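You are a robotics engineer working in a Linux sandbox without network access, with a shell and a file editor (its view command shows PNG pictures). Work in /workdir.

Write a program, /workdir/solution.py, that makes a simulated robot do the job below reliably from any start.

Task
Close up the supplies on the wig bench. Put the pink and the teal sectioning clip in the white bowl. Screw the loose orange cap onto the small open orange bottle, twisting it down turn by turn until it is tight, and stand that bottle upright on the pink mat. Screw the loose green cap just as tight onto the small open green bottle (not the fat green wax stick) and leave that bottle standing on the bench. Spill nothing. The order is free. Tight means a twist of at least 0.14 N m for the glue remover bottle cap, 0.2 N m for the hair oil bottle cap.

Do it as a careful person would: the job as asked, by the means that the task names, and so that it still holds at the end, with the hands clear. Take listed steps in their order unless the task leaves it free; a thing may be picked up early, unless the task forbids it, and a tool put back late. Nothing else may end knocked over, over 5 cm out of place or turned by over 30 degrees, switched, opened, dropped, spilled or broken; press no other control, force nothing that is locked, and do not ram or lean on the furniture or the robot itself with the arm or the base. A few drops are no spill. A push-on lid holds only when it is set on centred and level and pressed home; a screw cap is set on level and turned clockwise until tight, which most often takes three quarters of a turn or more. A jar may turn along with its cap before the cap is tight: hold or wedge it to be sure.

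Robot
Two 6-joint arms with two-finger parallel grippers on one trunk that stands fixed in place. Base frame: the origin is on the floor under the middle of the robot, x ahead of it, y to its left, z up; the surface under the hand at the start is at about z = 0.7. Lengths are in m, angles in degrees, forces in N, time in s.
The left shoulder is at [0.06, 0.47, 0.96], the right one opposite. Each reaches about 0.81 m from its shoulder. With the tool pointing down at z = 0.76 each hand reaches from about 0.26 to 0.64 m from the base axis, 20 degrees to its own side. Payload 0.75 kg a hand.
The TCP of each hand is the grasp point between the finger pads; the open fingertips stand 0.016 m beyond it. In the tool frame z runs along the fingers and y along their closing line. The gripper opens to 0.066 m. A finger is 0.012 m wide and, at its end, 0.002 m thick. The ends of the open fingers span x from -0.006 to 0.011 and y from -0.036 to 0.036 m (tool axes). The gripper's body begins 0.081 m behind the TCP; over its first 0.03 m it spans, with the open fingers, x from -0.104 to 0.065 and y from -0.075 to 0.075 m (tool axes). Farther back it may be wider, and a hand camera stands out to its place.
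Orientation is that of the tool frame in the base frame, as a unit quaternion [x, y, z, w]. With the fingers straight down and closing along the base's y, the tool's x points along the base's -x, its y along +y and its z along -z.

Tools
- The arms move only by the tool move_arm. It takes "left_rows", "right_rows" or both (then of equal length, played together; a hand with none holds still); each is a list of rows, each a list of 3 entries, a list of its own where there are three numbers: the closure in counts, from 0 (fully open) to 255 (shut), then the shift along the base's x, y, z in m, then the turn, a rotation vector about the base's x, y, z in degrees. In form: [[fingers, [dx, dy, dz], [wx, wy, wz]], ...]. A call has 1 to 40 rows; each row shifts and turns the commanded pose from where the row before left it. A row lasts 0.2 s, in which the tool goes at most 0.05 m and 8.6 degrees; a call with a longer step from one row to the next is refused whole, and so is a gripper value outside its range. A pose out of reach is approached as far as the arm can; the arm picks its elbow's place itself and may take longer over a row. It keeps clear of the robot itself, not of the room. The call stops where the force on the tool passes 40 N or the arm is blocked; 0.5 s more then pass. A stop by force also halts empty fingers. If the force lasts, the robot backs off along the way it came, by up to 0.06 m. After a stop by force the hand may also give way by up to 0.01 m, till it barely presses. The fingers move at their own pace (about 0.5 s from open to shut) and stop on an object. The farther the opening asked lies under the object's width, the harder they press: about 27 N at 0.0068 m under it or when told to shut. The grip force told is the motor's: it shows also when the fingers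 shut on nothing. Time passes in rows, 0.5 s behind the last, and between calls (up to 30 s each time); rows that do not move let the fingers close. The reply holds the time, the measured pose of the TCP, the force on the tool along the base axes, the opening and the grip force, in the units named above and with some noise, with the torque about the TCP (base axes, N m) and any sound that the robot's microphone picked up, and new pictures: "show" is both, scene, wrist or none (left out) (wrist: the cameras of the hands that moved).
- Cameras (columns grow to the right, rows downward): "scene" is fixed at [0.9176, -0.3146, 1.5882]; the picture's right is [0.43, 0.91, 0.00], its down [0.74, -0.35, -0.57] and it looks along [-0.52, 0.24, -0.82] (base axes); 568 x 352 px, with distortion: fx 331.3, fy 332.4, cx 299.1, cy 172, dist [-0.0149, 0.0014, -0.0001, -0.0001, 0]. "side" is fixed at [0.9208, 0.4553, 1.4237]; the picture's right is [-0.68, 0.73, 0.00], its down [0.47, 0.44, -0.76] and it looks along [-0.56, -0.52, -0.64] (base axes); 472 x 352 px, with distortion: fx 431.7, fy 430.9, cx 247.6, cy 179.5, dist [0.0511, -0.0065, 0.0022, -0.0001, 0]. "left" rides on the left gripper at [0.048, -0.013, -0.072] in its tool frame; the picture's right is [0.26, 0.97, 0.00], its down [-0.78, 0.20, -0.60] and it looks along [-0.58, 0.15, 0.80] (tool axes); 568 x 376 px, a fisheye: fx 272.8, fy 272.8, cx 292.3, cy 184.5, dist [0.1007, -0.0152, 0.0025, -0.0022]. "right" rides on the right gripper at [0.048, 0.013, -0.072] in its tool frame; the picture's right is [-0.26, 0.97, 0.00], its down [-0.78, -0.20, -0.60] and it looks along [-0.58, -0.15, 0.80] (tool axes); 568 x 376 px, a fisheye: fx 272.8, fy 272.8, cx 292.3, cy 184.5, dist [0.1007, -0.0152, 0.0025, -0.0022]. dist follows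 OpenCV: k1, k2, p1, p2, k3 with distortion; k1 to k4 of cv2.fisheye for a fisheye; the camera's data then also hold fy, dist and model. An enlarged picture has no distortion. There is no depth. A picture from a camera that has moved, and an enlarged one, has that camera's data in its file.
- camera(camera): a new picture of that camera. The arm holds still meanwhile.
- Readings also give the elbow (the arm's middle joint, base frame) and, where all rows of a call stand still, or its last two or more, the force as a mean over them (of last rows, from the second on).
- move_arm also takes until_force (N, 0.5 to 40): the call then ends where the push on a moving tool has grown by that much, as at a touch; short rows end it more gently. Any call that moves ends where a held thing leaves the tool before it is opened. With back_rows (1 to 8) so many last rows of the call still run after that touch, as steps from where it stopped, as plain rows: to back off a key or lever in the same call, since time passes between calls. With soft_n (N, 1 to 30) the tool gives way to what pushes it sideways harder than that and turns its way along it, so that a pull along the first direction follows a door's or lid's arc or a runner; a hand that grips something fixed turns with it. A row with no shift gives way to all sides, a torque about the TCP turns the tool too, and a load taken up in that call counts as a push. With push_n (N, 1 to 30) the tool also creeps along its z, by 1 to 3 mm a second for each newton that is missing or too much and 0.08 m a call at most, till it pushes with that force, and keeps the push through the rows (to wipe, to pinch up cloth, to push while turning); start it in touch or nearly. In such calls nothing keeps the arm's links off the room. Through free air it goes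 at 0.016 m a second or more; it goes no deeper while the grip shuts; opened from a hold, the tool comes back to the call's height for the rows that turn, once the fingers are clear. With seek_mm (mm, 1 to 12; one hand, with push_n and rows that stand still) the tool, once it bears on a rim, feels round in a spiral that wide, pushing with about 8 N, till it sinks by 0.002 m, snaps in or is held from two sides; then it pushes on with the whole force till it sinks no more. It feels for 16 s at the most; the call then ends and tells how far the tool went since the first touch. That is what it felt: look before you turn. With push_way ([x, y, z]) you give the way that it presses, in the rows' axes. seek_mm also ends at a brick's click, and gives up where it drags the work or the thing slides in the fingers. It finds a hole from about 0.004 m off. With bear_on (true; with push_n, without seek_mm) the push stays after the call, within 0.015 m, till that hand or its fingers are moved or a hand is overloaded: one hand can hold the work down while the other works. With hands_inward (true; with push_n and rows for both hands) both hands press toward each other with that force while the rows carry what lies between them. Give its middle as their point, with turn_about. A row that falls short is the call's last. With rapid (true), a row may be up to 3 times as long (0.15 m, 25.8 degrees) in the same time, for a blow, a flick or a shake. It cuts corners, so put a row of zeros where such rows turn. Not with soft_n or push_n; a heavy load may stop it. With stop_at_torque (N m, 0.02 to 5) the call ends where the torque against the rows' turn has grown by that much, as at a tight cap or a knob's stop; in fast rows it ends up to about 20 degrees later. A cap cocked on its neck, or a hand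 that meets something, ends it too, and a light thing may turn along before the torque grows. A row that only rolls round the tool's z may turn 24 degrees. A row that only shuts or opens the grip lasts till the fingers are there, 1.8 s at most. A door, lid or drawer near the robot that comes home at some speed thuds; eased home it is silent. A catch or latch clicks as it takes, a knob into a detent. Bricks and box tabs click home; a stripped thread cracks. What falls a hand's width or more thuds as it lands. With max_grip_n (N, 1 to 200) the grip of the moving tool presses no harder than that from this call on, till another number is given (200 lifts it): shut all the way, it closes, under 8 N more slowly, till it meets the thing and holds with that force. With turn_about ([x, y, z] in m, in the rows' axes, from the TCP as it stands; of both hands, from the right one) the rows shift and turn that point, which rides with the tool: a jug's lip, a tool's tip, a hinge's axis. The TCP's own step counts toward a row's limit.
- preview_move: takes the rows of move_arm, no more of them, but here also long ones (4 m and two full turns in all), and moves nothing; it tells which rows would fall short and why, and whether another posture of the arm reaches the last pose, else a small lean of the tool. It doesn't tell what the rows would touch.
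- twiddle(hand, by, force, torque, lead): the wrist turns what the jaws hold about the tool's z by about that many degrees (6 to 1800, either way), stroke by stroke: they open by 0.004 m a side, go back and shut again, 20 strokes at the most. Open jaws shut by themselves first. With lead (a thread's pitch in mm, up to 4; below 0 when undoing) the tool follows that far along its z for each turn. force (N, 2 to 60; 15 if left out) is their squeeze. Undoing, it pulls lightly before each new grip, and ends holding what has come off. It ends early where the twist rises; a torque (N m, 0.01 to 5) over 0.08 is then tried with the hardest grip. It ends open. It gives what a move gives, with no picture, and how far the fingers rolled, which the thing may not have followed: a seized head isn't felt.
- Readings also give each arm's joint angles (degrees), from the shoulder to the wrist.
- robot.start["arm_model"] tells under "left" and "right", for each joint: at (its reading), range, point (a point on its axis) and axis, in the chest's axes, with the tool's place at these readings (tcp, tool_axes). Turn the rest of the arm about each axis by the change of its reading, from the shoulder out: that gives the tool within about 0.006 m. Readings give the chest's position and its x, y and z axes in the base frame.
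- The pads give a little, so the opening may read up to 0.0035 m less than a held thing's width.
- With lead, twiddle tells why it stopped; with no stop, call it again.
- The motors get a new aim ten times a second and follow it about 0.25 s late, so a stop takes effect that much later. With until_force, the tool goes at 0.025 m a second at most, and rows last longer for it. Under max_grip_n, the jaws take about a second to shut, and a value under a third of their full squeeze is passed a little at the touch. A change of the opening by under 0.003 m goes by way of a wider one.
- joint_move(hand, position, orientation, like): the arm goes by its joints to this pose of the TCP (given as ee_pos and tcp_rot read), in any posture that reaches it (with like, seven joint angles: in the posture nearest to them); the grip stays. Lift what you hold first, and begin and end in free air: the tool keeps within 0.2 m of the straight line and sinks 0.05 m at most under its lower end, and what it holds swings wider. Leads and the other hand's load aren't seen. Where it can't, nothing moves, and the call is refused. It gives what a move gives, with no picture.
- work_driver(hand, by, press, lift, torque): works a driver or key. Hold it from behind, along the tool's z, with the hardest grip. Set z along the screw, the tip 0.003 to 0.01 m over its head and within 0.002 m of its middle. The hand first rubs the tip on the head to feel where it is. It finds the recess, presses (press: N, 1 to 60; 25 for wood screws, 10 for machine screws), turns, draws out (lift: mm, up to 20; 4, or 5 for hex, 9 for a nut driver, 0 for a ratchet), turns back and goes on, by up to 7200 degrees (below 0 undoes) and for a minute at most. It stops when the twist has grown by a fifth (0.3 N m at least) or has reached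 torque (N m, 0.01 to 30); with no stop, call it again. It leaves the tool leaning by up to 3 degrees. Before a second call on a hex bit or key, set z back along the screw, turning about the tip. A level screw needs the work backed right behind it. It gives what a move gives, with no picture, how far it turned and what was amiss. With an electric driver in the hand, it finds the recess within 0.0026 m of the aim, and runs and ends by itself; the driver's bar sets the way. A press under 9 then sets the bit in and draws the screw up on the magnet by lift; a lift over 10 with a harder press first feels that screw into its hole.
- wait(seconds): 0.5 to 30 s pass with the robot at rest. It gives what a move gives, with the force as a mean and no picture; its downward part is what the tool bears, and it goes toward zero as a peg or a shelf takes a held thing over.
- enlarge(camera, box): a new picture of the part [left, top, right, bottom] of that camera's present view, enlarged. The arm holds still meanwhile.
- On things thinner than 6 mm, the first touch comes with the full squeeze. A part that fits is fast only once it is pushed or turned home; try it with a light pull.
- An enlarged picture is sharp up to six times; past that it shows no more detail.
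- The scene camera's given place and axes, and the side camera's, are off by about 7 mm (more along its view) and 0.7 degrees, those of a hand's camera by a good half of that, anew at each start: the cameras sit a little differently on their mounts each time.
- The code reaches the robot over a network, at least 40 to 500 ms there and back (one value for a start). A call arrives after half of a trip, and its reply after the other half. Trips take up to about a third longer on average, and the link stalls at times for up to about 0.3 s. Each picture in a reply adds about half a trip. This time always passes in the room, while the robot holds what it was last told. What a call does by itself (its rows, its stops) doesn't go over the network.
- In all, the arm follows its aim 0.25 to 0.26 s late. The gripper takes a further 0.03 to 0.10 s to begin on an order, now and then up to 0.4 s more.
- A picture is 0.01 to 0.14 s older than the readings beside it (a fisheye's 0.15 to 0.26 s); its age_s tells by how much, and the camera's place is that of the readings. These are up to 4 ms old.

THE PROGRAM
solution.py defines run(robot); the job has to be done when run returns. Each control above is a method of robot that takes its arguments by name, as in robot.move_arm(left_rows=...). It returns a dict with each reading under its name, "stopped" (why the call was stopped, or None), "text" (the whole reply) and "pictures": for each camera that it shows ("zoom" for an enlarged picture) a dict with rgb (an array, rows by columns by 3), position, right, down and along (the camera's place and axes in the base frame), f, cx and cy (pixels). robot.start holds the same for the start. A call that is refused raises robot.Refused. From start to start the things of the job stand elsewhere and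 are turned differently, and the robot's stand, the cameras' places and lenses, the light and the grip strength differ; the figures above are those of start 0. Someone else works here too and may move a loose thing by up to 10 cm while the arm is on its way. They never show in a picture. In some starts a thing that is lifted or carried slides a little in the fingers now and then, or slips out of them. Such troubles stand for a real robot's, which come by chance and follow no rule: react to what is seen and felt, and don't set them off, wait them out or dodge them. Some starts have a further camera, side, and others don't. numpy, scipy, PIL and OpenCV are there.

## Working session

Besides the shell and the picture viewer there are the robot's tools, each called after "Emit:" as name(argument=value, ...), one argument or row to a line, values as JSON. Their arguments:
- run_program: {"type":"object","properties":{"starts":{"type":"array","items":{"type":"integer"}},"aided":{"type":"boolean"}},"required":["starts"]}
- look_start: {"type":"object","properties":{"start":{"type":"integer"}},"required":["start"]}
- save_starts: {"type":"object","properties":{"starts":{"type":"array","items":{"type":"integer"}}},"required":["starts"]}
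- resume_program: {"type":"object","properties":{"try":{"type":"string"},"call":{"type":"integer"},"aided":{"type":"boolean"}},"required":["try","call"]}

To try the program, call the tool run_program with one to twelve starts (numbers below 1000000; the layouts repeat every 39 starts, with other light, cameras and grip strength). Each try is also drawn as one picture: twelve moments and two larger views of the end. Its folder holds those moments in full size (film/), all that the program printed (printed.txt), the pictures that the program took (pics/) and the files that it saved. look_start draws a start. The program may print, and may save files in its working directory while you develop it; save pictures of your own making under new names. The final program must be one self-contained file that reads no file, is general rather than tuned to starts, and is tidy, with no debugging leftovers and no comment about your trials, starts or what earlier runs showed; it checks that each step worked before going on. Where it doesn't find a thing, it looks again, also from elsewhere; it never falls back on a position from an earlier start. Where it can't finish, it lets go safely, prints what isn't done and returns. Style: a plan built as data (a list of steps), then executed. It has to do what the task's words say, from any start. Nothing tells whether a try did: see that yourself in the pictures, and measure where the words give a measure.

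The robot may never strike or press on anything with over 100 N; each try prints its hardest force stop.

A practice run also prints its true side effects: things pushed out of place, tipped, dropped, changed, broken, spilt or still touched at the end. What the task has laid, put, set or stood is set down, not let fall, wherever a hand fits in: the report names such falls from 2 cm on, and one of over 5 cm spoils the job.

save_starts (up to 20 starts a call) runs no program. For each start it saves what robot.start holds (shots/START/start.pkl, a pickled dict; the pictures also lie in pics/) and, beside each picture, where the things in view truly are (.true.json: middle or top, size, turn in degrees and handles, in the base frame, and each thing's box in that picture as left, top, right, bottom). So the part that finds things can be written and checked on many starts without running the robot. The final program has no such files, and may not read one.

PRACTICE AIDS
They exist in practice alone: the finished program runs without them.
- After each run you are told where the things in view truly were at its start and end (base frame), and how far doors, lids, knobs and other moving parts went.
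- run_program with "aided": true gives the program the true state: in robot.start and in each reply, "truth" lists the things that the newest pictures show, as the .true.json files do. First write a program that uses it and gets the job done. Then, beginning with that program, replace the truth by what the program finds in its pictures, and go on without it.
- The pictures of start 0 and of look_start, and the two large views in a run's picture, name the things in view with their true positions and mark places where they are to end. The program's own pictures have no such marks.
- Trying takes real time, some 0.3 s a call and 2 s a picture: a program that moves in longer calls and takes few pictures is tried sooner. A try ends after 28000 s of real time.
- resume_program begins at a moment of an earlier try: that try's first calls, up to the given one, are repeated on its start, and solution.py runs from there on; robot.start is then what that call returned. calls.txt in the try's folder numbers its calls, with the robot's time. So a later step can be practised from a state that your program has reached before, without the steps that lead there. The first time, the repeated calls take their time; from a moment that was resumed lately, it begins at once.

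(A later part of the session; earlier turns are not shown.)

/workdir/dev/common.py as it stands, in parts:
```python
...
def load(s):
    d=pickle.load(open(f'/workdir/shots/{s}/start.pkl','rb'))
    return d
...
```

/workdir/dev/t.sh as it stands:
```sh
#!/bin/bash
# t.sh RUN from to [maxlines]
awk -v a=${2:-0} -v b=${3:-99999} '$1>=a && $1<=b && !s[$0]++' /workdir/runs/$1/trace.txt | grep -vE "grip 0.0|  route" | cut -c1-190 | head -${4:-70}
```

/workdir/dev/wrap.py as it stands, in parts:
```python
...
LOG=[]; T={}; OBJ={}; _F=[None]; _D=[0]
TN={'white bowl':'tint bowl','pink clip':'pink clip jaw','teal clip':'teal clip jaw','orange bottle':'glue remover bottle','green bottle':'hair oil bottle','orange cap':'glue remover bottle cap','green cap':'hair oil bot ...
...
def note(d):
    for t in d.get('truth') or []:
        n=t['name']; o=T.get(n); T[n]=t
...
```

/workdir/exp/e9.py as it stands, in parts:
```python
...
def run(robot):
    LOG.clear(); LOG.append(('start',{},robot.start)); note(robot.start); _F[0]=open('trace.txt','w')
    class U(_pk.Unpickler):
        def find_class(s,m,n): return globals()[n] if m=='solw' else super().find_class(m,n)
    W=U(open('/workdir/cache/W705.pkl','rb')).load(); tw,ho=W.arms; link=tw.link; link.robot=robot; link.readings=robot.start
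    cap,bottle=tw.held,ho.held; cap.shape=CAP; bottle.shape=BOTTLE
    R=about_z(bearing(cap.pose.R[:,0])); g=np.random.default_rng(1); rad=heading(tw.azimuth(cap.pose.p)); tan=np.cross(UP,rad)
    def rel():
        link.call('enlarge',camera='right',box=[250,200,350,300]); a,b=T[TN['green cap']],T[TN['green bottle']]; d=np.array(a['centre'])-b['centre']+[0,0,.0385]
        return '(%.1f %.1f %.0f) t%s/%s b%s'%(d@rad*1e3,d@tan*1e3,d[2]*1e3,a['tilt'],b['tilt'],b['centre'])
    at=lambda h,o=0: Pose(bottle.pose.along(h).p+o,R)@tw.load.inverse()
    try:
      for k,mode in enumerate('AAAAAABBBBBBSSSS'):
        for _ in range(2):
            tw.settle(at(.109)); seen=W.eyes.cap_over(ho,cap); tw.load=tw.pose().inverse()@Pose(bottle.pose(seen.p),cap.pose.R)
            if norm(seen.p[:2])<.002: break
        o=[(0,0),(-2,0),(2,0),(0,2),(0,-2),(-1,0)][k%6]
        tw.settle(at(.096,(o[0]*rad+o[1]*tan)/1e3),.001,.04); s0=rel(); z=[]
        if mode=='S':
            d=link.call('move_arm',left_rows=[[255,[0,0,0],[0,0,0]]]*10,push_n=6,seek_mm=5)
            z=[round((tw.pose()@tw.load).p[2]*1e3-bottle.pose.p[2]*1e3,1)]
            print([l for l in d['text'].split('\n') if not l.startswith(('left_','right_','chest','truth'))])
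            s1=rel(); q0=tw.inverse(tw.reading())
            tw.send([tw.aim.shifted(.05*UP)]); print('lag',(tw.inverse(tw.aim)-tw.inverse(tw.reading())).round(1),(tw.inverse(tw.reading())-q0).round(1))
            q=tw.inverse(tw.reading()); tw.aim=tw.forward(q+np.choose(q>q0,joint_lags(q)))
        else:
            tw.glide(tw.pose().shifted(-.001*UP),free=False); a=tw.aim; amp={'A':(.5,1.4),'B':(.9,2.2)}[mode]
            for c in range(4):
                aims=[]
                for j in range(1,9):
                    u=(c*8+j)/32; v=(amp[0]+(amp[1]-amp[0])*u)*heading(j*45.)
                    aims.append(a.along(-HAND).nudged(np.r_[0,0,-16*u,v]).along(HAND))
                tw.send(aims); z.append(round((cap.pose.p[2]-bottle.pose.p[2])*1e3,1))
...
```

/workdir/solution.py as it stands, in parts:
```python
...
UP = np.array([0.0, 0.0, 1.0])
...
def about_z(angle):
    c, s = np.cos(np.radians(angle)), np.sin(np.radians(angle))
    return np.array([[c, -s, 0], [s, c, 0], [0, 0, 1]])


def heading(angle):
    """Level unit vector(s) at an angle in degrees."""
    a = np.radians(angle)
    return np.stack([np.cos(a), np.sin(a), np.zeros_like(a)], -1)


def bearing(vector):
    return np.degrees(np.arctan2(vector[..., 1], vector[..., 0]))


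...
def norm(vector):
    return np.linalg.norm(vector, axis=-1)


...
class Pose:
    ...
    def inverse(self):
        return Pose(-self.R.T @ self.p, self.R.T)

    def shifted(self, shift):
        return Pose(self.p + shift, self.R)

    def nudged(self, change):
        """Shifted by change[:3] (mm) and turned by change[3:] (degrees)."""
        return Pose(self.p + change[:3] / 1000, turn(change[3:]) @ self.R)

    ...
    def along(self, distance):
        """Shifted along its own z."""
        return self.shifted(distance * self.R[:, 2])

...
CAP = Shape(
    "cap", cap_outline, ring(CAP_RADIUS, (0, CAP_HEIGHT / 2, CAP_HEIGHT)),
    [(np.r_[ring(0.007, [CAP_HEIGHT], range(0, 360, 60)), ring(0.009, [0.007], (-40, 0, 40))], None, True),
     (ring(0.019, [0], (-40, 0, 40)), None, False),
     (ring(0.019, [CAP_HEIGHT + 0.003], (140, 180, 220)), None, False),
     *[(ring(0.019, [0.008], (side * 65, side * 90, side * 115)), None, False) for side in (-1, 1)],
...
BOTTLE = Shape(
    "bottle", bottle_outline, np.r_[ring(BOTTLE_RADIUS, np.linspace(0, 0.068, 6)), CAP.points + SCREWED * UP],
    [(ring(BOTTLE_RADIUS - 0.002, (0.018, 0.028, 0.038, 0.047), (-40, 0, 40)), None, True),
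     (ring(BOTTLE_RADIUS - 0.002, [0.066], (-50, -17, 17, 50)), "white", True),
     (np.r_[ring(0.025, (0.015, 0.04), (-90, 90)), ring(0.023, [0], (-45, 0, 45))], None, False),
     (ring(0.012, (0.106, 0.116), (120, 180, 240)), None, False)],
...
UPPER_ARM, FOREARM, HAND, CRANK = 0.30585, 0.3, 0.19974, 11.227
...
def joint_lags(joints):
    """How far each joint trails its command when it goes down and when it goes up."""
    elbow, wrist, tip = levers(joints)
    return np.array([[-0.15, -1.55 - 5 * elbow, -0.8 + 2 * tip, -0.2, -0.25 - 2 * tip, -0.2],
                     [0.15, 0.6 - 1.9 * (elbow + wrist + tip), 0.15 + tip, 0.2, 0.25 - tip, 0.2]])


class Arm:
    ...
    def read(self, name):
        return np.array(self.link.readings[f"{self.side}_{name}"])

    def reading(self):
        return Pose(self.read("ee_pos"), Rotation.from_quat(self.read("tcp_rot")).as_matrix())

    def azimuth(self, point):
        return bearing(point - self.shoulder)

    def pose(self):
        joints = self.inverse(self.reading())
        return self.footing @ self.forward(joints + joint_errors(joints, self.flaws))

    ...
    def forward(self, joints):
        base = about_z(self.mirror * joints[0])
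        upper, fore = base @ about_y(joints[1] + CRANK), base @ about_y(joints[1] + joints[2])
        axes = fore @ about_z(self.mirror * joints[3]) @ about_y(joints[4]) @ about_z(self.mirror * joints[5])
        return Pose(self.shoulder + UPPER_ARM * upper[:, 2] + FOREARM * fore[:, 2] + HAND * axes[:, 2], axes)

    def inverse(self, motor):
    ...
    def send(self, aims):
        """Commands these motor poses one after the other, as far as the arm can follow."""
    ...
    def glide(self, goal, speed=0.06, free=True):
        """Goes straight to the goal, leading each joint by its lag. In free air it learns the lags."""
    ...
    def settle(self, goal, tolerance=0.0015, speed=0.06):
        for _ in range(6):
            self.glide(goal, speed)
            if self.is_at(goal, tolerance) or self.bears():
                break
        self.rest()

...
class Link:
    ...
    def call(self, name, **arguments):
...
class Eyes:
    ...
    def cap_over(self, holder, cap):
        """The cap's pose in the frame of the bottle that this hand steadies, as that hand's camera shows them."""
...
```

```bash
cd /workdir && cat runs/022_start0/trace.txt | cut -c1-260; cat runs/022_start0/calls.txt | tail -12 | cut -c1-300; cat dev/rd.py dev/spies.py; dev/t.sh runs/020_start0 690 720
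```

```text
2  settle (0.4509 0.0506 0.8328 y-47 l35) -> None left e[-2.   0.3  7.9] 1.1 
3  fit (0.4539 0.0478 0.7026 y73 t0) [6] -> [(0.4539 0.0477 0.7038 y73 t0) 0.786] right green bottle true [0.462, 0.039, 0.747] y78.0 t1 
3  fit (0.4515 0.0480 0.8195 y-46 t1) [6] -> [(0.4520 0.0490 0.8195 y-46 t1) 0.859] right green cap true [0.461, 0.041, 0.825] y-82.0 t1 
3  cap_over right green cap -> (0.0006 0.0015 0.1158 y-119 t1) true [0.002 0.001 0.116] 
4  XX settle (0.4498 0.0499 0.8208 y-47 l35) 0.001 0.04 the left hand met something
697 925.1 s move_arm
698 926.3 s move_arm
699 927.4 s move_arm
700 928.6 s move_arm
701 929.5 s move_arm
702 929.7 s enlarge
703 931.2 s move_arm
704 932.1 s move_arm
705 933.4 s move_arm
706 934.3 s move_arm
707 934.5 s enlarge
708 936.4 s move_arm
import sys,pickle,glob,numpy as np
np.set_printoptions(precision=4,suppress=True,linewidth=200)
L=pickle.load(open(glob.glob(f'/workdir/runs/{sys.argv[1]}*/log.pkl')[-1],'rb'))
side=sys.argv[2]
for r in sys.argv[3:]:
    a,_,b=r.partition('-')
    for i in range(int(a),int(b or a)+1):
        n,k,d=L[i]
        if side+'_ee_pos' not in d or n in('camera','enlarge'): continue
        rows=k.get(side+'_rows')
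        s='' if not rows else '%dr %s %s'%(len(rows),(np.sum([r[1] for r in rows],0)*1e3).round(1),np.sum([r[2] for r in rows],0).round(1))
        print(i,n[:5],d['clock'],s,'p',d[side+'_ee_pos'],'F',d[side+'_ft_force'],'M',d[side+'_moment'],'q',d[side+'_joint angles'],'w',d[side+'_width'],'STOP' if d['stopped'] else '')
for n in 'look_round take put bring screw_on seat tighten let_stand start_over carry'.split(): spy(Worker,n,True)
spy(Planner,'transfer'); spy(Planner,'stroke',tail=lambda *a:''); spy(Planner,'route',tail=lambda *a:'')
_st=Planner.station
def _s(s,*a):
    t0=_time.process_time(); r=_st(s,*a); out('station',*map(fmt,a),'%.2f'%r.cost,fmt(r.pose),'holder',fmt(r.holder),'%.0fs'%(_time.process_time()-t0)); return r
Planner.station=_s
def _rel(h,c):
    a,b=(T.get(TN[str(t)[4:]]) for t in (c,h.held)); return 'true %s'%((np.array(a['centre'])-b['centre']+[0,0,.0385])@h.held.pose.R) if a and b else ''
spy(Eyes,'cap_over',tail=lambda s,h,c:_rel(h,c)); spy(Eyes,'shows_inside',tail=lambda s,v,t:tr(t))
spy(Worker,'lower',tail=lambda s,a,g,*k:'at '+fmt(a.held.pose)+' F%s '%a.read('ft_force')+tr(a.held))
_tw=Arm.twist; TW=[]
def _t(s,a): r=_tw(s,a); TW.append(r); return r
Arm.twist=_t
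_rl=Worker.release
def _re(s,a,o):
    if TW: out('twists',(np.array(TW)*100).round().astype(int).tolist(),'w',a.read('width'),[(T[n]['yaw'],T[n]['tilt']) for n in TN.values() if 'bottle' in n and n in T]); TW.clear()
    _rl(s,a,o)
Worker.release=_reawk: fatal: cannot open file `/workdir/runs/runs/020_start0/trace.txt' for reading: No such file or directory
```

```bash
cd /workdir && python dev/rd.py 022_start0 left 0-4; python dev/rd.py 020_start0 left 695-712; dev/t.sh 020_start0 690 720; cat dev/pl1.py; python - <<'E'
import pickle
L=pickle.load(open('/workdir/runs/022_start0/log.pkl','rb'))
for n,k,d in L[1:]:
    print(n,str(k)[:300]); print([l for l in d['text'].split('\n') if not l.startswith(('left_','right_','chest','truth'))])
E
```

```text
0 start 932.1  p [0.4571, 0.0366, 0.8272] F [-6.1, 8.4, -2.4] M [-0.3, -0.26, -0.01] q [47.8, 36.9, 0.0, 88.6, -2.3, 19.2, -1.0] w 0.0225 
1 move_ 933.4 2r [ 1.  -2.   2.4] [-0.6  0.   0.7] p [0.458, 0.0358, 0.8284] F [-2.8, 3.3, -1.7] M [0.22, 0.15, -0.05] q [47.8, 36.9, 0.0, 88.5, -2.4, 18.9, -0.4] w 0.0225 
2 move_ 934.3 1r [-1.3 -0.1 20.3] [-0.5 -0.3  0.1] p [0.4571, 0.0366, 0.8368] F [-0.2, -0.9, -8.5] M [-0.15, -0.21, -0.06] q [47.8, 35.9, 0.0, 88.1, -2.2, 20.8, -0.4] w 0.0225 
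4 move_ 936.4 4r [ -2.7   0.6 -23.5] [ 1.2  0.2 -0.6] p [0.4598, 0.0329, 0.8407] F [4.2, -2.8, 4.9] M [0.28, 0.35, 0.04] q [48.0, 35.8, 0.0, 88.2, -3.9, 19.3, 0.7] w 0.0225 
695 move_ 921.9 2r [ -6.8   3.4 -24.8] [1.4 0.8 0. ] p [0.4568, 0.0361, 0.8235] F [3.0, -3.7, 5.7] M [0.28, 0.35, 0.04] q [47.7, 37.4, 0.0, 88.4, -1.6, 19.0, -2.0] w 0.0225 
696 move_ 923.0 2r [  8.9 -10.   40.3] [-2.7 -2.8 -0.1] p [0.4587, 0.0315, 0.8332] F [0.0, 2.1, -9.2] M [-0.28, -0.15, 0.03] q [48.1, 36.8, 0.0, 87.9, -3.6, 19.0, 0.0] w 0.0225 
697 move_ 924.1 2r [ -6.6  12.6 -36.4] [3.1 3.  0.3] p [0.4564, 0.0368, 0.8267] F [0.7, -3.0, 3.6] M [-0.28, -0.3, -0.03] q [47.7, 36.9, 0.0, 88.7, -1.8, 19.1, -1.9] w 0.0225 
698 move_ 925.2 2r [ 3.5 -5.5  6.6] [-0.7 -0.7 -0.2] p [0.4588, 0.0359, 0.8277] F [-11.0, 13.9, 2.9] M [-0.37, -0.19, 0.05] q [47.7, 37.2, 0.0, 87.8, -2.7, 19.9, -1.2] w 0.0225 
699 move_ 926.4 2r [ 1.9 -2.8 22.9] [-1.6 -2.1 -0.7] p [0.4603, 0.0345, 0.8316] F [13.3, -14.1, -6.0] M [0.27, 0.35, 0.06] q [47.8, 36.9, 0.0, 88.0, -3.2, 19.0, -1.3] w 0.0225 
700 move_ 927.5 2r [ -4.7   4.2 -25.1] [ 1.9  2.  -0.1] p [0.4588, 0.0342, 0.83] F [-1.5, 2.9, 3.3] M [-0.22, -0.32, -0.1] q [47.8, 36.9, 0.0, 88.1, -2.0, 19.0, -2.6] w 0.0225 
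701 move_ 928.5 1r [ 3.7 -2.6 13.5] [-1.3 -0.9  0.2] p [0.4587, 0.0335, 0.8301] F [4.8, -6.0, -0.1] M [0.42, 0.28, -0.03] q [47.8, 36.9, 0.0, 88.2, -1.6, 18.8, -2.9] w 0.0225 
703 move_ 930.2 2r [-1.2  3.4 -3.1] [0.1 1.  0.9] p [0.4577, 0.0357, 0.8278] F [7.1, -7.5, -2.7] M [-0.33, -0.21, 0.01] q [47.7, 36.9, 0.0, 88.5, -2.1, 18.9, -1.3] w 0.0225 
704 move_ 931.1 1r [ 0.6 -1.9  1.4] [-0.2 -0.5 -0.2] p [0.4574, 0.0358, 0.8277] F [-3.8, 3.6, -2.7] M [0.07, -0.05, -0.04] q [47.7, 36.9, 0.0, 88.5, -1.9, 19.0, -1.4] w 0.0225 
706 move_ 933.1 3r [  1.3   2.1 -21.4] [ 0.9  0.1 -0.4] p [0.4598, 0.0361, 0.8193] F [-4.9, 4.8, 5.5] M [0.37, 0.29, 0.02] q [47.6, 38.1, 0.0, 88.5, -2.3, 17.6, -1.9] w 0.0225 
707 move_ 934.2 2r [-1.5  0.7 -2.8] [0.4 0.7 0.1] p [0.4593, 0.0373, 0.8161] F [-8.0, 9.0, 3.6] M [-0.35, -0.21, 0.0] q [47.5, 38.3, 0.0, 88.4, -1.7, 17.8, -2.7] w 0.0225 
708 move_ 935.3 2r [ 2.2 -5.1 24.4] [-2.1 -1.7 -0.1] p [0.4592, 0.0369, 0.8165] F [1.6, -1.8, -8.8] M [-0.17, -0.15, 0.03] q [47.4, 38.3, 0.0, 88.4, -0.7, 17.9, -3.7] w 0.0225 
709 move_ 936.2 1r [ -0.8   2.5 -12.1] [ 1.1  0.7 -0.5] p [0.46, 0.0367, 0.8178] F [-3.1, 3.8, -1.5] M [-0.26, -0.16, 0.03] q [47.4, 38.2, 0.0, 88.4, -1.1, 17.7, -3.5] w 0.0225 
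710 move_ 938.1 6r [ -3.8  -0.5 -28.6] [0.6 0.7 0.4] p [0.4623, 0.0326, 0.8124] F [-6.0, 9.0, 12.1] M [0.18, 0.25, 0.03] q [47.6, 39.3, 0.0, 88.4, -2.2, 15.2, -1.9] w 0.0225 
711 move_ 939.9 5r [-1.   1.  -1.1] [ 0.5  0.3 -0.1] p [0.4621, 0.0326, 0.8123] F [-5.1, 9.3, 10.7] M [-0.28, -0.14, -0.01] q [47.7, 39.3, 0.0, 88.3, -3.0, 15.3, -1.1] w 0.0225 
694     fit (0.4523 0.0470 0.8176 y-47 t0) [6] -> [(0.4529 0.0471 0.8179 y-47 t1) 1] left green cap true [0.463, 0.04, 0.823] y-83.0 t1 
701    settle (0.4500 0.0492 0.8328 y-47 l35) -> None left e[ 0.8 -1.2  1.1] 0.9 
702    fit (0.4540 0.0479 0.7029 y73 t0) [6] -> [(0.4544 0.0481 0.7035 y73 t0) 0.858] right green bottle true [0.463, 0.041, 0.747] y78.0 t1 
702    fit (0.4534 0.0461 0.8138 y-48 t1) [6] -> [(0.4541 0.0462 0.8136 y-48 t1) 0.852] right green cap true [0.463, 0.039, 0.819] y-84.0 t1 
702    cap_over right green cap -> (-0.0022 -0.0009 0.1101 y-121 t1) true [-0.002 -0.001  0.111] 
704    settle (0.4507 0.0501 0.8328 y-47 l35) -> None left e[-1.3  0.1 -1.4] 0.7 
705    fit (0.4539 0.0478 0.7026 y73 t0) [6] -> [(0.4544 0.0484 0.7034 y73 t0) 0.911] right green bottle true [0.463, 0.04, 0.747] y78.0 t1 
705    fit (0.4525 0.0478 0.8106 y-47 t0) [6] -> [(0.4524 0.0484 0.8111 y-47 t0) 0.821] right green cap true [0.462, 0.041, 0.817] y-83.0 t1 
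705    cap_over right green cap -> (-0.0009 0.0015 0.1077 y-120 t0) true [0.001 0.001 0.109] 
709    settle (0.4510 0.0507 0.8208 y-47 l35) 0.001 0.04 -> None left e[1.  0.6 0.8] 0.5 
711    lower left (0.4538 0.0477 0.7861 y-47 t0) 0.0135 0.001 -> None at (0.4577 0.0442 0.7949 y-47 t1) F[-5.1  9.3 10.7] true [0.467, 0.038, 0.801] y-83.0 t1 
712    fit (0.4562 0.0457 0.7022 y73 t0) [6] -> [(0.4566 0.0466 0.7031 y73 t0) 0.964] right green bottle true [0.465, 0.039, 0.746] y78.0 t1 
712    fit (0.4577 0.0442 0.7949 y-47 t1) [6] -> [(0.4579 0.0451 0.7951 y-47 t2) 0.736] right green cap true [0.467, 0.038, 0.801] y-83.0 t1 
712    cap_over right green cap -> (-0.0013 -0.0016 0.0920 y-120 t2) true [-0.    -0.002  0.094] 
715    settle (0.4532 0.0485 0.8323 y-47 l35) -> None left e[0.1 0.1 0.6] 0.2 
716    fit (0.4559 0.0462 0.7024 y73 t0) [6] -> [(0.4565 0.0468 0.7033 y73 t0) 0.893] right green bottle true [0.465, 0.039, 0.747] y78.0 t1 
716    fit (0.4561 0.0457 0.8118 y-47 t0) [6] -> [(0.4562 0.0464 0.8126 y-47 t1) 0.841] right green cap true [0.465, 0.039, 0.818] y-83.0 t1 
716    cap_over right green cap -> (-0.0007 -0.0007 0.1093 y-120 t1) true [ 0.    -0.     0.109] 
718    settle (0.4529 0.0495 0.8206 y-47 l35) 0.001 0.04 -> None left e[-0.1 -1.   0.2] 0.6 
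720    lower left (0.4556 0.0461 0.7859 y-47 t0) 0.0135 0.001 -> None at (0.4595 0.0424 0.7948 y-47 t1) F[-6.4  4.8 12.7] true [0.469, 0.037, 0.801] y-83.0 t2 
import sys; sys.path.insert(0,'/workdir/dev')
from replay import *
O=replay(sys.argv[1],int(sys.argv[2])); W=O['Worker']
for a in W.arms: a.link.robot=None
pickle.dump(W,open('/tmp/W.pkl','wb'))
sheet([mapim(O['Eyes'])],1,size=1100)
move_arm {'left_rows': [[255, [0.0009564411109801996, -0.0020441167885420913, 0.0024169926339904224], [-0.5535311123686529, 0.04322783778907871, 0.7346863914892189]], [255, [0.0, 0.0, 0.0], [-2.85423150933878e-15, 0.0, -6.663833033944122e-16]]]}
['clock: 933.4', "left joints allow a turn about the tool's z of: [170.0, -170.0]", 'stops so far: 1, the hardest at 40 N']
move_arm {'left_rows': [[255, [-0.001331180477117222, -0.00012066087069320663, 0.020255723818327298], [-0.50967611085847, -0.26374039947489497, 0.08103237196375182]]]}
['clock: 934.3', "left joints allow a turn about the tool's z of: [170.0, -170.0]", 'stops so far: 1, the hardest at 40 N']
enlarge {'camera': 'right', 'box': [205, 122, 404, 321]}
['2.59 times; it has an f, cx and cy of its own']
move_arm {'left_rows': [[255, [-0.003239507213170234, 0.001688174182405924, -0.010334134502450907], [1.1991421065920769, 0.8068703187321523, -0.18186634230141063]], [255, [0.00026290814462825995, -0.0005218143791634877, -0.006569379685662069], [0.00898874844734821, -0.2886384090497957, -0.21823725667757923]]
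['clock: 936.4', "left joints allow a turn about the tool's z of: [170.0, -170.0]", 'stops so far: 1, the hardest at 40 N']
```

```bash
cd /workdir && cat dev/aims.py; cat > /tmp/fixaim.py <<'E'
import pickle,numpy as np
from scipy.spatial.transform import Rotation as Ro
L=pickle.load(open('/workdir/runs/020_start0/log.pkl','rb'))
res={}
for side in('left','right'):
    d=L[0][2]; p=np.array(d[side+'_ee_pos']); R=Ro.from_quat(d[side+'_tcp_rot'])
    for i,(n,k,d) in enumerate(L[1:705],1):
        if n=='joint_move' and k['hand']==side: p=np.array(k['position']); R=Ro.from_quat(k['orientation']); last=i
        for r in k.get(side+'_rows',[]): p=p+r[1]; R=Ro.from_rotvec(r[2],degrees=True)*R
        if k.get(side+'_rows') and (d['stopped'] or 'out of reach' in d['text']): print(side,i,d['stopped'],'reach' in d['text'])
    print(side,last,p,L[704][2][side+'_ee_pos']); res[side]=(p,R.as_matrix())
pickle.dump(res,open('/workdir/cache/aims704.pkl','wb'))
E
python /tmp/fixaim.py
python - <<'E'
s=open('/workdir/exp/e9.py').read()
s=s.replace("    cap,bottle=tw.held","    for a in W.arms: a.aim=Pose(*_pk.load(open('/workdir/cache/aims704.pkl','rb'))[a.side]); a.trim=np.zeros((2,6))\n    cap,bottle=tw.held")
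open('/workdir/exp/e9.py','w').write(s)
E
cat src/*.py dev/wrap.py exp/e9.py > solution.py; python -m py_compile solution.py
```

```text
import sys,re; sys.path.insert(0,'/workdir/dev')
from replay import *
def aims(run):
    """yields (i, side, name, aim pose, reading pose, reply, first aim)"""
    aim={}; L=logof(run)
    rd=lambda d,s:Pose(np.array(d[s+'_ee_pos']),Rotation.from_quat(d[s+'_tcp_rot']).as_matrix())
    A={s:Arm(types.SimpleNamespace(readings=L[0][2]),s) for s in('left','right')}
    for s in A: aim[s]=rd(L[0][2],s)
    for i,(n,k,d) in enumerate(L):
        for s in A:
            hit=False
            if n=='joint_move' and k['hand']==s: aim[s]=Pose(np.array(k['position']),Rotation.from_quat(k['orientation']).as_matrix()); hit=True
            for c,sh,ro in k.get(s+'_rows',[]): aim[s]=Pose(aim[s].p+sh,turn(ro)@aim[s].R); hit=True
            if hit and d['stopped']: aim[s]=rd(d,s)
            if hit: yield i,A[s],n,aim[s],rd(d,s),d
if __name__=='__main__':
    R=[list(map(int,r.split('-'))) for r in sys.argv[2:]]; q0=0
    for i,a,n,aim,r,d in aims(sys.argv[1]):
        if any(x<=i<=y for x,y in R):
            q=a.inverse(r); l=joint_lags(q)
            print(i,a.side[0],n[:5],'q',q.round(1),'lag',(a.inverse(aim)-q).round(1),'model',l[:,[1,2,4]].T.round(1).tolist(),'Fz',d[a.side+'_ft_force'][2],'X'*('out of reach' in d['text']))
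left 51 stopped in row 2 (left hand): the force on the tool passed its limit at 40 N (the readings are from after the stop); the commanded pose is now the measured one False
left 661 [0.46217682 0.03134261 0.84714047] [0.4574, 0.0358, 0.8277]
right 663 [0.46437871 0.0398017  0.76983773] [0.4609, 0.0356, 0.7564]
```

Emit:
resume_program(
  try="020_start0",
  call=704,
  aided=true,
)

```text
start 0: the program crashed; ended at 1118 s after 147 calls; force stops 0; side effects: hair oil is still touched; hair oil/cap is still touched; picture: runs/023_start0/film.png
truly, at the start (base frame, m): sectioning clip middle [0.275, 0.185, 0.705], turned 26.0 degrees; tint bowl middle [0.267, -0.042, 0.729], turned -1.0 degrees; sectioning clip middle [0.384, -0.232, 0.705], turned 88.0 degrees; glue remover bottle middle [0.525, 0.075, 0.746], turned 12.0 degrees; heat mat top [0.63, -0.17, 0.703], turned 82.0 degrees; hair oil bottle middle [0.445, 0.014, 0.746], turned 90.0 degrees; pink clip jaw middle [0.275, 0.185, 0.712], turned to -0.0 degrees (shut 0.0, open 28.0); teal clip jaw middle [0.384, -0.233, 0.712], turned to -0.0 degrees (shut 0.0, open 28.0); black clip jaw middle [0.518, 0.31, 0.712], turned to -0.0 degrees (shut 0.0, open 28.0); sectioning clip middle [0.519, 0.31, 0.705], turned -1.0 degrees; wax stick cap middle [0.66, 0.28, 0.806], turned -78.0 degrees; hot comb cord middle [0.47, -0.325, 0.717]; glue remover bottle cap middle [0.59, 0.13, 0.708], turned -90.0 degrees; green hair wax stick middle [0.66, 0.28, 0.758], turned -78.0 degrees; hair oil bottle cap middle [0.58, 0.05, 0.708], turned -90.0 degrees; hot comb dial middle [0.501, -0.375, 0.732], turned to 0.0 degrees (shut 0.0, open 240.0)
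truly, at the end (base frame, m): tint bowl middle [0.267, -0.04, 0.729], turned -2.0 degrees; sectioning clip middle [0.263, -0.049, 0.734], turned 15.0 degrees; glue remover bottle middle [0.618, -0.22, 0.749], turned -44.0 degrees; heat mat top [0.63, -0.17, 0.703], turned 82.0 degrees; hair oil bottle middle [0.459, 0.044, 0.752], turned 82.0 degrees; hair oil bottle cap middle [0.458, 0.044, 0.797], turned -75.0 degrees; pink clip jaw middle [0.259, -0.023, 0.741], turned to -0.0 degrees (shut 0.0, open 28.0); teal clip jaw middle [0.262, -0.043, 0.737], turned to -0.0 degrees (shut 0.0, open 28.0); silicone heat mat middle [0.63, -0.17, 0.701], turned 82.0 degrees; black clip jaw middle [0.518, 0.31, 0.712], turned to -0.0 degrees (shut 0.0, open 28.0); sectioning clip middle [0.519, 0.31, 0.705], turned -1.0 degrees; wax stick cap middle [0.66, 0.28, 0.806], turned -78.0 degrees; green hair wax stick middle [0.66, 0.28, 0.758], turned -78.0 degrees; green wax stick twist base middle [0.66, 0.28, 0.706], turned to -0.0 degrees (shut 0.0, open 540.0); edge brush middle [0.766, -0.105, 0.708], turned -80.0 degrees; hot comb cord middle [0.468, -0.325, 0.717]
truly, parts that move: pink clip jaw turns from 0 (shut) to 28 (open) degrees: -0 at the start, -0 to -0 on the way, -0 at the end; teal clip jaw turns from 0 (shut) to 28 (open) degrees: -0 at the start, -0 to -0 on the way, -0 at the end; black clip jaw turns from 0 (shut) to 28 (open) degrees: -0 at the start, -0 to -0 on the way, -0 at the end; hot comb dial turns from 0 (shut) to 240 (open) degrees: 0 at the start, 0 to 0 on the way, 0 at the end; green wax stick twist base turns from 0 (shut) to 540 (open) degrees: -0 at the start, -0 to -0 on the way, -0 at the end
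A (0, 0) (-0.7 0.7 95) t1/1 b[0.462, 0.039, 0.747] > [90.5 87.5 83.3 83. ] (-0.7 -0.7 84) t1/1 b[0.464, 0.038, 0.747]
A (-2, 0) (-2.9 1.3 96) t1/1 b[0.461, 0.04, 0.747] > [92.4 88.8 85.1 83.1] (-0.7 -0.7 84) t1/1 b[0.461, 0.04, 0.747]
A (2, 0) (0.6 2.1 97) t2/1 b[0.461, 0.04, 0.747] > [92.3 92.1 92.3 92. ] (7.0 1.7 94) t3/1 b[0.463, 0.039, 0.746]
A (0, 2) (-1.6 4.2 97) t1/1 b[0.463, 0.039, 0.747] > [92.2 92.4 92.2 91.9] (4.1 3.0 94) t3/1 b[0.463, 0.039, 0.746]
A (0, -2) (-2.0 -2.2 98) t2/1 b[0.463, 0.039, 0.747] > [92.9 87.4 84.8 82.8] (-1.4 -0.1 84) t1/1 b[0.464, 0.038, 0.747]
A (-1, 0) (-2.8 -0.1 98) t1/1 b[0.462, 0.04, 0.747] > [92.5 89.1 85.1 82.3] (-1.4 -0.1 84) t2/2 b[0.463, 0.039, 0.747]
B (0, 0) (-2.2 2.0 97) t2/1 b[0.462, 0.04, 0.747] > [91.8 91.9 91.8 92. ] (2.1 0.8 94) t4/2 b[0.465, 0.038, 0.747]
B (-2, 0) (-5.0 1.9 96) t3/1 b[0.464, 0.038, 0.747] > [92.  86.  82.5 82.5] (-1.4 -0.1 84) t2/1 b[0.464, 0.038, 0.747]
Traceback (most recent call last):
  File "solution.py", line 1779, in run
    tw.settle(at(.109)); seen=W.eyes.cap_over(ho,cap); tw.load=tw.pose().inverse()@Pose(bottle.pose(seen.p),cap.pose.R)
    ~~~~~~~~~^^^^^^^^^^
  File "solution.py", line 1730, in g
    try: r=f(s,*a,**k)
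           ~^^^^^^^^^^
  File "solution.py", line 928, in settle
    self.glide(goal, speed)
    ~~~~~~~~~~^^^^^^^^^^^^^
  File "solution.py", line 907, in glide
    raise Trouble(f"the {self.side} hand met something")
<run_path>.Trouble: the left hand met something
```

```bash
cd /workdir && python - <<'E'
s=open('/workdir/exp/e9.py').read()
s=s.replace("'AAAAAABBBBBBSSSS'","'SSSSSSSSSSSS'")
s=s.replace("[(0,0),(-2,0),(2,0),(0,2),(0,-2),(-1,0)][k%6]","[(0,0),(-3,0),(2,0),(0,3),(0,-3),(2,2)][k%6]")
s=s.replace("push_n=6,seek_mm=5)","push_n=(6 if k<6 else 3),seek_mm=(5 if k<6 else 8),push_way=[0,0,-1])")
s=s.replace("""            s1=rel(); q0=tw.inverse(tw.reading())
            tw.send([tw.aim.shifted(.05*UP)]); print('lag',(tw.inverse(tw.aim)-tw.inverse(tw.reading())).round(1),(tw.inverse(tw.reading())-q0).round(1))
""","""            s1=rel(); q0=tw.inverse(tw.reading()); tw.aim=tw.reading(); print('F',tw.read('ft_force'),link.readings['clock'])
            tw.send([tw.aim.nudged(np.r_[0,0,10,0,0,15.]),tw.aim.nudged(np.r_[0,0,45,0,0,15.])]); print('lag',(tw.inverse(tw.aim)-tw.inverse(tw.reading())).round(1),(tw.inverse(tw.reading())-q0).round(1))
""")
s=s.replace("q=tw.inverse(tw.reading()); tw.aim=tw.forward(q+np.choose(q>q0,joint_lags(q)))","q=tw.inverse(tw.reading()); print('model',np.choose(q>q0,joint_lags(q)).round(1)); tw.aim=tw.forward(q+np.choose(q>q0,joint_lags(q))); tw.trim=np.zeros((2,6))")
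open('/workdir/exp/e9.py','w').write(s)
E
cat src/*.py dev/wrap.py exp/e9.py > solution.py; python -m py_compile solution.py
```

```text
(no output)
```

Emit:
resume_program(
  try="020_start0",
  call=704,
  aided=true,
)

```text
start 0: the program crashed; ended at 1274 s after 170 calls; force stops 0; side effects: hair oil is still touched; hair oil/cap is still touched; picture: runs/024_start0/film.png
truly, at the start (base frame, m): sectioning clip middle [0.275, 0.185, 0.705], turned 26.0 degrees; tint bowl middle [0.267, -0.042, 0.729], turned -1.0 degrees; sectioning clip middle [0.384, -0.232, 0.705], turned 88.0 degrees; glue remover bottle middle [0.525, 0.075, 0.746], turned 12.0 degrees; heat mat top [0.63, -0.17, 0.703], turned 82.0 degrees; hair oil bottle middle [0.445, 0.014, 0.746], turned 90.0 degrees; pink clip jaw middle [0.275, 0.185, 0.712], turned to -0.0 degrees (shut 0.0, open 28.0); teal clip jaw middle [0.384, -0.233, 0.712], turned to -0.0 degrees (shut 0.0, open 28.0); black clip jaw middle [0.518, 0.31, 0.712], turned to -0.0 degrees (shut 0.0, open 28.0); sectioning clip middle [0.519, 0.31, 0.705], turned -1.0 degrees; wax stick cap middle [0.66, 0.28, 0.806], turned -78.0 degrees; hot comb cord middle [0.47, -0.325, 0.717]; glue remover bottle cap middle [0.59, 0.13, 0.708], turned -90.0 degrees; green hair wax stick middle [0.66, 0.28, 0.758], turned -78.0 degrees; hair oil bottle cap middle [0.58, 0.05, 0.708], turned -90.0 degrees; hot comb dial middle [0.501, -0.375, 0.732], turned to 0.0 degrees (shut 0.0, open 240.0)
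truly, at the end (base frame, m): tint bowl middle [0.267, -0.04, 0.729], turned -2.0 degrees; sectioning clip middle [0.263, -0.049, 0.734], turned 15.0 degrees; glue remover bottle middle [0.618, -0.22, 0.749], turned -44.0 degrees; heat mat top [0.63, -0.17, 0.703], turned 82.0 degrees; hair oil bottle middle [0.457, 0.045, 0.748], turned 90.0 degrees; hair oil bottle cap middle [0.457, 0.051, 0.818], turned -79.0 degrees; pink clip jaw middle [0.259, -0.023, 0.741], turned to -0.0 degrees (shut 0.0, open 28.0); teal clip jaw middle [0.262, -0.043, 0.737], turned to -0.0 degrees (shut 0.0, open 28.0); silicone heat mat middle [0.63, -0.17, 0.701], turned 82.0 degrees; black clip jaw middle [0.518, 0.31, 0.712], turned to -0.0 degrees (shut 0.0, open 28.0); sectioning clip middle [0.519, 0.31, 0.705], turned -1.0 degrees; wax stick cap middle [0.66, 0.28, 0.806], turned -78.0 degrees; green hair wax stick middle [0.66, 0.28, 0.758], turned -78.0 degrees; green wax stick twist base middle [0.66, 0.28, 0.706], turned to -0.0 degrees (shut 0.0, open 540.0); edge brush middle [0.766, -0.105, 0.708], turned -80.0 degrees; hot comb cord middle [0.468, -0.325, 0.717]
truly, parts that move: pink clip jaw turns from 0 (shut) to 28 (open) degrees: -0 at the start, -0 to -0 on the way, -0 at the end; teal clip jaw turns from 0 (shut) to 28 (open) degrees: -0 at the start, -0 to -0 on the way, -0 at the end; black clip jaw turns from 0 (shut) to 28 (open) degrees: -0 at the start, -0 to -0 on the way, -0 at the end; hot comb dial turns from 0 (shut) to 240 (open) degrees: 0 at the start, 0 to 0 on the way, 0 at the end; green wax stick twist base turns from 0 (shut) to 540 (open) degrees: -0 at the start, -0 to -0 on the way, -0 at the end
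es; the commanded pose is now the measured one']
F [ 0.7 -0.4  1.7] 1174.8
lag [-0.1 -1.7 -0.1  0.9  0.1 -0.4] [  3.9  -2.5  -2.5 -26.9  12.1  39.4]
model [ 0.2 -2.7 -0.6 -0.2  0.1  0.2]
S (-3, 0) (-4.2 -1.6 96) t4/0 b[0.459, 0.043, 0.747] > [82.9] (0.0 0.0 84) t1/1 b[0.457, 0.044, 0.747]
['clock: 1204.1', "left joints allow a turn about the tool's z of: [170.0, -180.0]", 'the left tool went since the first touch: [-0.0093, -0.0007, -0.0002]', 'stops so far: 1, the hardest at 40 N']
F [-10.6   1.    8.9] 1204.1
lag [ 1.4 -3.1 -0.8 -1.3 -0.3  1.6] [  2.6  -1.1  -1.8 -29.7  12.1  42.3]
model [ 0.2 -2.7 -0.6 -0.2  0.2  0.2]
S (2, 0) (-1.4 -0.1 97) t2/1 b[0.457, 0.045, 0.747] > [93.] (0.9 -6.3 93) t3/1 b[0.455, 0.047, 0.747]
['clock: 1238.7', "left joints allow a turn about the tool's z of: [180.0, -170.0]", 'the left tool went since the first touch: [-0.009, -0.003, -0.001]', 'stops so far: 1, the hardest at 40 N']
F [ 0.6  2.5 11.5] 1238.7
lag [-0.4 -3.3 -1.2 -1.3  0.7  0.7] [  4.3  -0.7  -1.8 -23.1  12.2  36.5]
model [ 0.2 -2.7 -0.6 -0.2  0.2  0.2]
S (0, 3) (-3.1 7.0 97) t1/6 b[0.457, 0.045, 0.748] > [91.6] (-2.1 -0.8 93) t2/5 b[0.457, 0.044, 0.747]
['clock: 1266.9', "left joints allow a turn about the tool's z of: [180.0, -170.0]", 'the left tool went since the first touch: [-0.0062, 0.0007, -0.0006]', 'stops so far: 1, the hardest at 40 N']
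F [  6.5 -15.1   9.5] 1266.9
lag [ 1.  -2.6 -2.  -0.3  0.7  0.2] [  2.9  -1.4  -0.8 -27.1  11.7  40.1]
model [ 0.2 -2.7 -0.6 -0.2  0.2  0.2]
S (0, -3) (-2.2 2.0 99) t1/4 b[0.456, 0.045, 0.747] > [91.8] (-0.6 -2.1 93) t1/2 b[0.456, 0.046, 0.747]
Traceback (most recent call last):
  File "solution.py", line 1779, in run
    tw.settle(at(.109)); seen=W.eyes.cap_over(ho,cap); tw.load=tw.pose().inverse()@Pose(bottle.pose(seen.p),cap.pose.R)
                              ~~~~~~~~~~~~~~~^^^^^^^^
  File "solution.py", line 1730, in g
    try: r=f(s,*a,**k)
           ~^^^^^^^^^^
  File "solution.py", line 1139, in cap_over
    bottle = self.locate(view, replace(holder.held, shape=BOTTLE_BODY if cap.base else BOTTLE), (2, 2, 2, 0.7, 0.7, 0))
  File "solution.py", line 1119, in locate
    raise Trouble(f"{thing} does not show where it should be")
<run_path>.Trouble: the green bottle does not show where it should be
```

```bash
cd /workdir && cat runs/024_start0/printed.txt | cut -c1-420 | head -24
```

```text
['clock: 964.2', "left joints allow a turn about the tool's z of: [170.0, -180.0]", 'the left tool went since the first touch: [-0.0024, 0.0057, -0.0085]', 'stops so far: 1, the hardest at 40 N', 'stopped in row 10 (left hand): it sank and bears again, or is held from two sides; the commanded pose is now the measured one']
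F [ 1.6 -0.4  0.8] 964.2
lag [-0.  -1.9 -0.1  0.8  0.2 -0.4] [  4.   -2.5  -2.1 -33.8  11.   46.5]
model [ 0.2 -2.7 -0.6 -0.2  0.1  0.2]
S (0, 0) (-2.2 3.5 95) t1/1 b[0.462, 0.039, 0.747] > [84.6] (-3.0 4.1 85) t2/7 b[0.463, 0.039, 0.747]
['clock: 985.6', "left joints allow a turn about the tool's z of: [180.0, -170.0]", 'the left tool went since the first touch: [-0.0063, 0.003, -0.0099]', 'stops so far: 1, the hardest at 40 N', 'stopped in row 10 (left hand): it sank and bears again, or is held from two sides; the commanded pose is now the measured one']
F [1.3 1.2 0.2] 985.6
lag [-0.  -1.6 -0.1  0.1 -0.3  0. ] [  3.9  -2.7  -2.4 -28.4  12.5  41.4]
model [ 0.2 -2.7 -0.6 -0.2  0.1  0.2]
S (-3, 0) (-5.9 5.4 98) t1/7 b[0.462, 0.04, 0.748] > [80.5] (-4.4 4.1 84) t4/7 b[0.46, 0.041, 0.748]
['clock: 1022.9', "left joints allow a turn about the tool's z of: [180.0, -170.0]", 'the left tool went since the first touch: [0.0064, -0.0011, -0.0006]', 'stops so far: 1, the hardest at 40 N']
F [11.6 -6.1 10.3] 1022.9
lag [-0.7 -2.6 -1.4 -0.9  0.4  0.7] [  4.5  -1.2  -1.6 -24.1  11.3  36.9]
model [ 0.2 -2.7 -0.6 -0.2  0.2  0.2]
S (2, 0) (1.9 5.0 99) t1/7 b[0.458, 0.042, 0.748] > [90.4] (9.6 7.4 94) t3/5 b[0.462, 0.04, 0.747]
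['clock: 1057.7', "left joints allow a turn about the tool's z of: [180.0, -170.0]", 'the left tool went since the first touch: [0.0052, -0.002, -0.0009]', 'stops so far: 1, the hardest at 40 N']
F [11.2 -9.2  8.8] 1057.7
lag [-0.5 -2.6 -2.   0.4  0.7 -0.8] [  4.3  -1.4  -0.7 -27.6  11.   40.6]
model [ 0.2 -2.7 -0.6 -0.2  0.2  0.2]
S (0, 3) (-0.3 8.5 100) t1/5 b[0.46, 0.041, 0.747] > [90.5] (5.3 10.1 93) t3/2 b[0.464, 0.039, 0.747]
['clock: 1088.8', "left joints allow a turn about the tool's z of: [170.0, -180.0]", 'the left tool went since the first touch: [0.0108, 0.0032, -0.0003]', 'stops so far: 1, the hardest at 40 N']
F [-11.3  13.   10.9] 1088.8
lag [ 0.2 -3.2 -0.9  0.1  0.6  0.3] [  3.6  -0.9  -1.6 -28.6  10.   41. ]
model [ 0.2 -2.7 -0.6 -0.2  0.1  0.2]
```

```bash
cd /workdir && cat > exp/e10.py <<'E'

def run(robot):
    LOG.clear(); LOG.append(('start',{},robot.start)); note(robot.start); _F[0]=open('trace.txt','w')
    class U(_pk.Unpickler):
        def find_class(s,m,n): return globals()[n] if m=='solw' else super().find_class(m,n)
    W=U(open('/workdir/cache/W705.pkl','rb')).load(); tw,ho=W.arms; link=tw.link; link.robot=robot; link.readings=robot.start
    for a in W.arms: a.aim=Pose(*_pk.load(open('/workdir/cache/aims704.pkl','rb'))[a.side]); a.trim=np.zeros((2,6))
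    cap,bottle=tw.held,ho.held; cap.shape=CAP; bottle.shape=BOTTLE
    R=about_z(bearing(cap.pose.R[:,0])); rad=heading(tw.azimuth(cap.pose.p)); tan=np.cross(UP,rad)
    def rel():
        link.call('enlarge',camera='right',box=[250,200,350,300]); a,b=T[TN['green cap']],T[TN['green bottle']]; d=np.array(a['centre'])-b['centre']+[0,0,.0385]
        return '(%.1f %.1f %.0f) t%s/%s'%(d@rad*1e3,d@tan*1e3,d[2]*1e3,a['tilt'],b['tilt'])
    at=lambda h,o=0: Pose(bottle.pose.along(h).p+o,R)@tw.load.inverse()
    hz=lambda: round((cap.pose.p[2]-bottle.pose.p[2])*1e3,1)
    try:
      for k in range(14):
        for _ in range(2):
            tw.settle(at(.109),.003); seen=W.eyes.cap_over(ho,cap); tw.load=tw.pose().inverse()@Pose(bottle.pose(seen.p),cap.pose.R)
            if norm(seen.p[:2])<.004: break
        o=[(-1,0),(2,0),(-1,2.5),(-1,-2.5),(-4,0),(1,2),(1,-2)][k%7]
        off=(o[0]*rad+o[1]*tan)/1e3
        tw.glide(at(.097,off),.03); s0=rel(); tw.glide(at(.089,off),.02,free=False); z=[hz()]; a=tw.aim
        for c in range(6):
            if z[-1]<88: break
            aims=[]
            for j in range(1,11):
                u=(c*10+j)/60; v=(.4+1.3*u)*heading(j*36.)
                aims.append(a.along(-HAND).nudged(np.r_[0,0,-3-3*u,v]).along(HAND))
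            tw.send(aims); z.append(hz())
        s1=rel()
        if z[-1]<88:
            tw.send([a.shifted(-.010*UP)]); s1+=' '+rel()
            tw.send([tw.aim.nudged(np.r_[0,0,15,0,0,6.])])
        print(o,s0,'>',np.array(z),s1)
    finally: _pk.dump(LOG,open('log.pkl','wb'))
E
cat src/*.py dev/wrap.py exp/e10.py > solution.py; python -m py_compile solution.py
```

```text
(no output)
```

Emit:
resume_program(
  try="020_start0",
  call=704,
  aided=true,
)

```text
start 0: the program ran to its end; ended at 1218 s after 183 calls; force stops 0; side effects: hair oil is still touched; hair oil/cap is still touched; picture: runs/025_start0/film.png
truly, at the start (base frame, m): sectioning clip middle [0.275, 0.185, 0.705], turned 26.0 degrees; tint bowl middle [0.267, -0.042, 0.729], turned -1.0 degrees; sectioning clip middle [0.384, -0.232, 0.705], turned 88.0 degrees; glue remover bottle middle [0.525, 0.075, 0.746], turned 12.0 degrees; heat mat top [0.63, -0.17, 0.703], turned 82.0 degrees; hair oil bottle middle [0.445, 0.014, 0.746], turned 90.0 degrees; pink clip jaw middle [0.275, 0.185, 0.712], turned to -0.0 degrees (shut 0.0, open 28.0); teal clip jaw middle [0.384, -0.233, 0.712], turned to -0.0 degrees (shut 0.0, open 28.0); black clip jaw middle [0.518, 0.31, 0.712], turned to -0.0 degrees (shut 0.0, open 28.0); sectioning clip middle [0.519, 0.31, 0.705], turned -1.0 degrees; wax stick cap middle [0.66, 0.28, 0.806], turned -78.0 degrees; hot comb cord middle [0.47, -0.325, 0.717]; glue remover bottle cap middle [0.59, 0.13, 0.708], turned -90.0 degrees; green hair wax stick middle [0.66, 0.28, 0.758], turned -78.0 degrees; hair oil bottle cap middle [0.58, 0.05, 0.708], turned -90.0 degrees; hot comb dial middle [0.501, -0.375, 0.732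], turned to 0.0 degrees (shut 0.0, open 240.0)
truly, at the end (base frame, m): tint bowl middle [0.267, -0.04, 0.729], turned -2.0 degrees; sectioning clip middle [0.263, -0.049, 0.734], turned 15.0 degrees; glue remover bottle middle [0.618, -0.22, 0.749], turned -44.0 degrees; heat mat top [0.63, -0.17, 0.703], turned 82.0 degrees; hair oil bottle middle [0.463, 0.04, 0.747], turned 88.0 degrees; hair oil bottle cap middle [0.464, 0.034, 0.801], turned -75.0 degrees; pink clip jaw middle [0.259, -0.023, 0.741], turned to -0.0 degrees (shut 0.0, open 28.0); teal clip jaw middle [0.262, -0.043, 0.737], turned to -0.0 degrees (shut 0.0, open 28.0); silicone heat mat middle [0.63, -0.17, 0.701], turned 82.0 degrees; black clip jaw middle [0.518, 0.31, 0.712], turned to -0.0 degrees (shut 0.0, open 28.0); sectioning clip middle [0.519, 0.31, 0.705], turned -1.0 degrees; wax stick cap middle [0.66, 0.28, 0.806], turned -78.0 degrees; green hair wax stick middle [0.66, 0.28, 0.758], turned -78.0 degrees; green wax stick twist base middle [0.66, 0.28, 0.706], turned to -0.0 degrees (shut 0.0, open 540.0); edge brush middle [0.766, -0.105, 0.708], turned -80.0 degrees; hot comb cord middle [0.468, -0.325, 0.717]
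truly, parts that move: pink clip jaw turns from 0 (shut) to 28 (open) degrees: -0 at the start, -0 to -0 on the way, -0 at the end; teal clip jaw turns from 0 (shut) to 28 (open) degrees: -0 at the start, -0 to -0 on the way, -0 at the end; black clip jaw turns from 0 (shut) to 28 (open) degrees: -0 at the start, -0 to -0 on the way, -0 at the end; hot comb dial turns from 0 (shut) to 240 (open) degrees: 0 at the start, 0 to 0 on the way, 0 at the end; green wax stick twist base turns from 0 (shut) to 540 (open) degrees: -0 at the start, -0 to -0 on the way, -0 at the end
(-1, 0) (-1.5 2.8 98) t1/1 > [91.  87.9] (0.1 -1.4 89) t1/1 (0.7 -0.7 85) t1/1
(2, 0) (1.5 -2.8 99) t1/1 > [92.6 92.3 92.1 92.3 92.3 92.4 92.4] (4.9 2.3 93) t2/1
(-1, 2.5) (-3.0 4.1 97) t0/1 > [92.2 92.1 92.3 92.1 92.1 92.2 92.2] (6.1 8.0 93) t2/1
(-1, -2.5) (-3.6 0.6 96) t0/1 > [92.1 91.6 91.5 91.5 91.6 91.6 91.7] (0.2 -4.2 93) t2/2
(-4, 0) (-5.8 2.6 98) t1/1 > [92.1 91.8 91.7 91.6 85.9] (-1.4 -0.1 87) t1/1 (-0.7 -0.7 84) t1/1
(1, 2) (-0.1 2.8 97) t2/1 > [92.7 92.5 92.5 92.4 92.4 92.4 92.6] (3.6 -0.6 94) t3/2
(1, -2) (-0.6 -2.1 100) t3/1 > [92.3 92.  85.3] (-0.7 0.7 86) t3/1 (-0.7 -0.7 84) t2/1
(-1, 0) (-3.6 2.0 94) t1/1 > [91.8 88.3 87.5] (-1.4 -0.1 89) t1/1 (-1.4 -0.1 84) t2/1
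(2, 0) (0.0 0.0 98) t1/1 > [92.7 92.5 92.6 92.5 92.6 92.6 92.6] (9.8 1.8 93) t3/1
(-1, 2.5) (-4.4 4.1 94) t1/1 > [91.6 92.  92.  92.1 92.  92.  92.1] (-2.2 2.0 93) t2/1
(-1, -2.5) (-0.1 1.4 98) t1/1 > [91.6 91.5 91.3 91.3 91.5 91.7 91.7] (0.8 -2.1 93) t3/2
(-4, 0) (-7.9 1.8 100) t1/1 > [91.4 87.4] (-2.1 0.6 89) t1/1 (-1.4 -0.1 84) t2/1
(1, 2) (-0.8 3.5 96) t1/1 > [92.7 92.6 92.7 92.5 92.5 92.6 92.6] (4.2 0.2 93) t3/2
(1, -2) (2.9 -1.3 101) t2/1 > [92.2 92.3 92.3 92.2 92.2 92.2 92.2] (4.3 -2.7 93) t3/2
```

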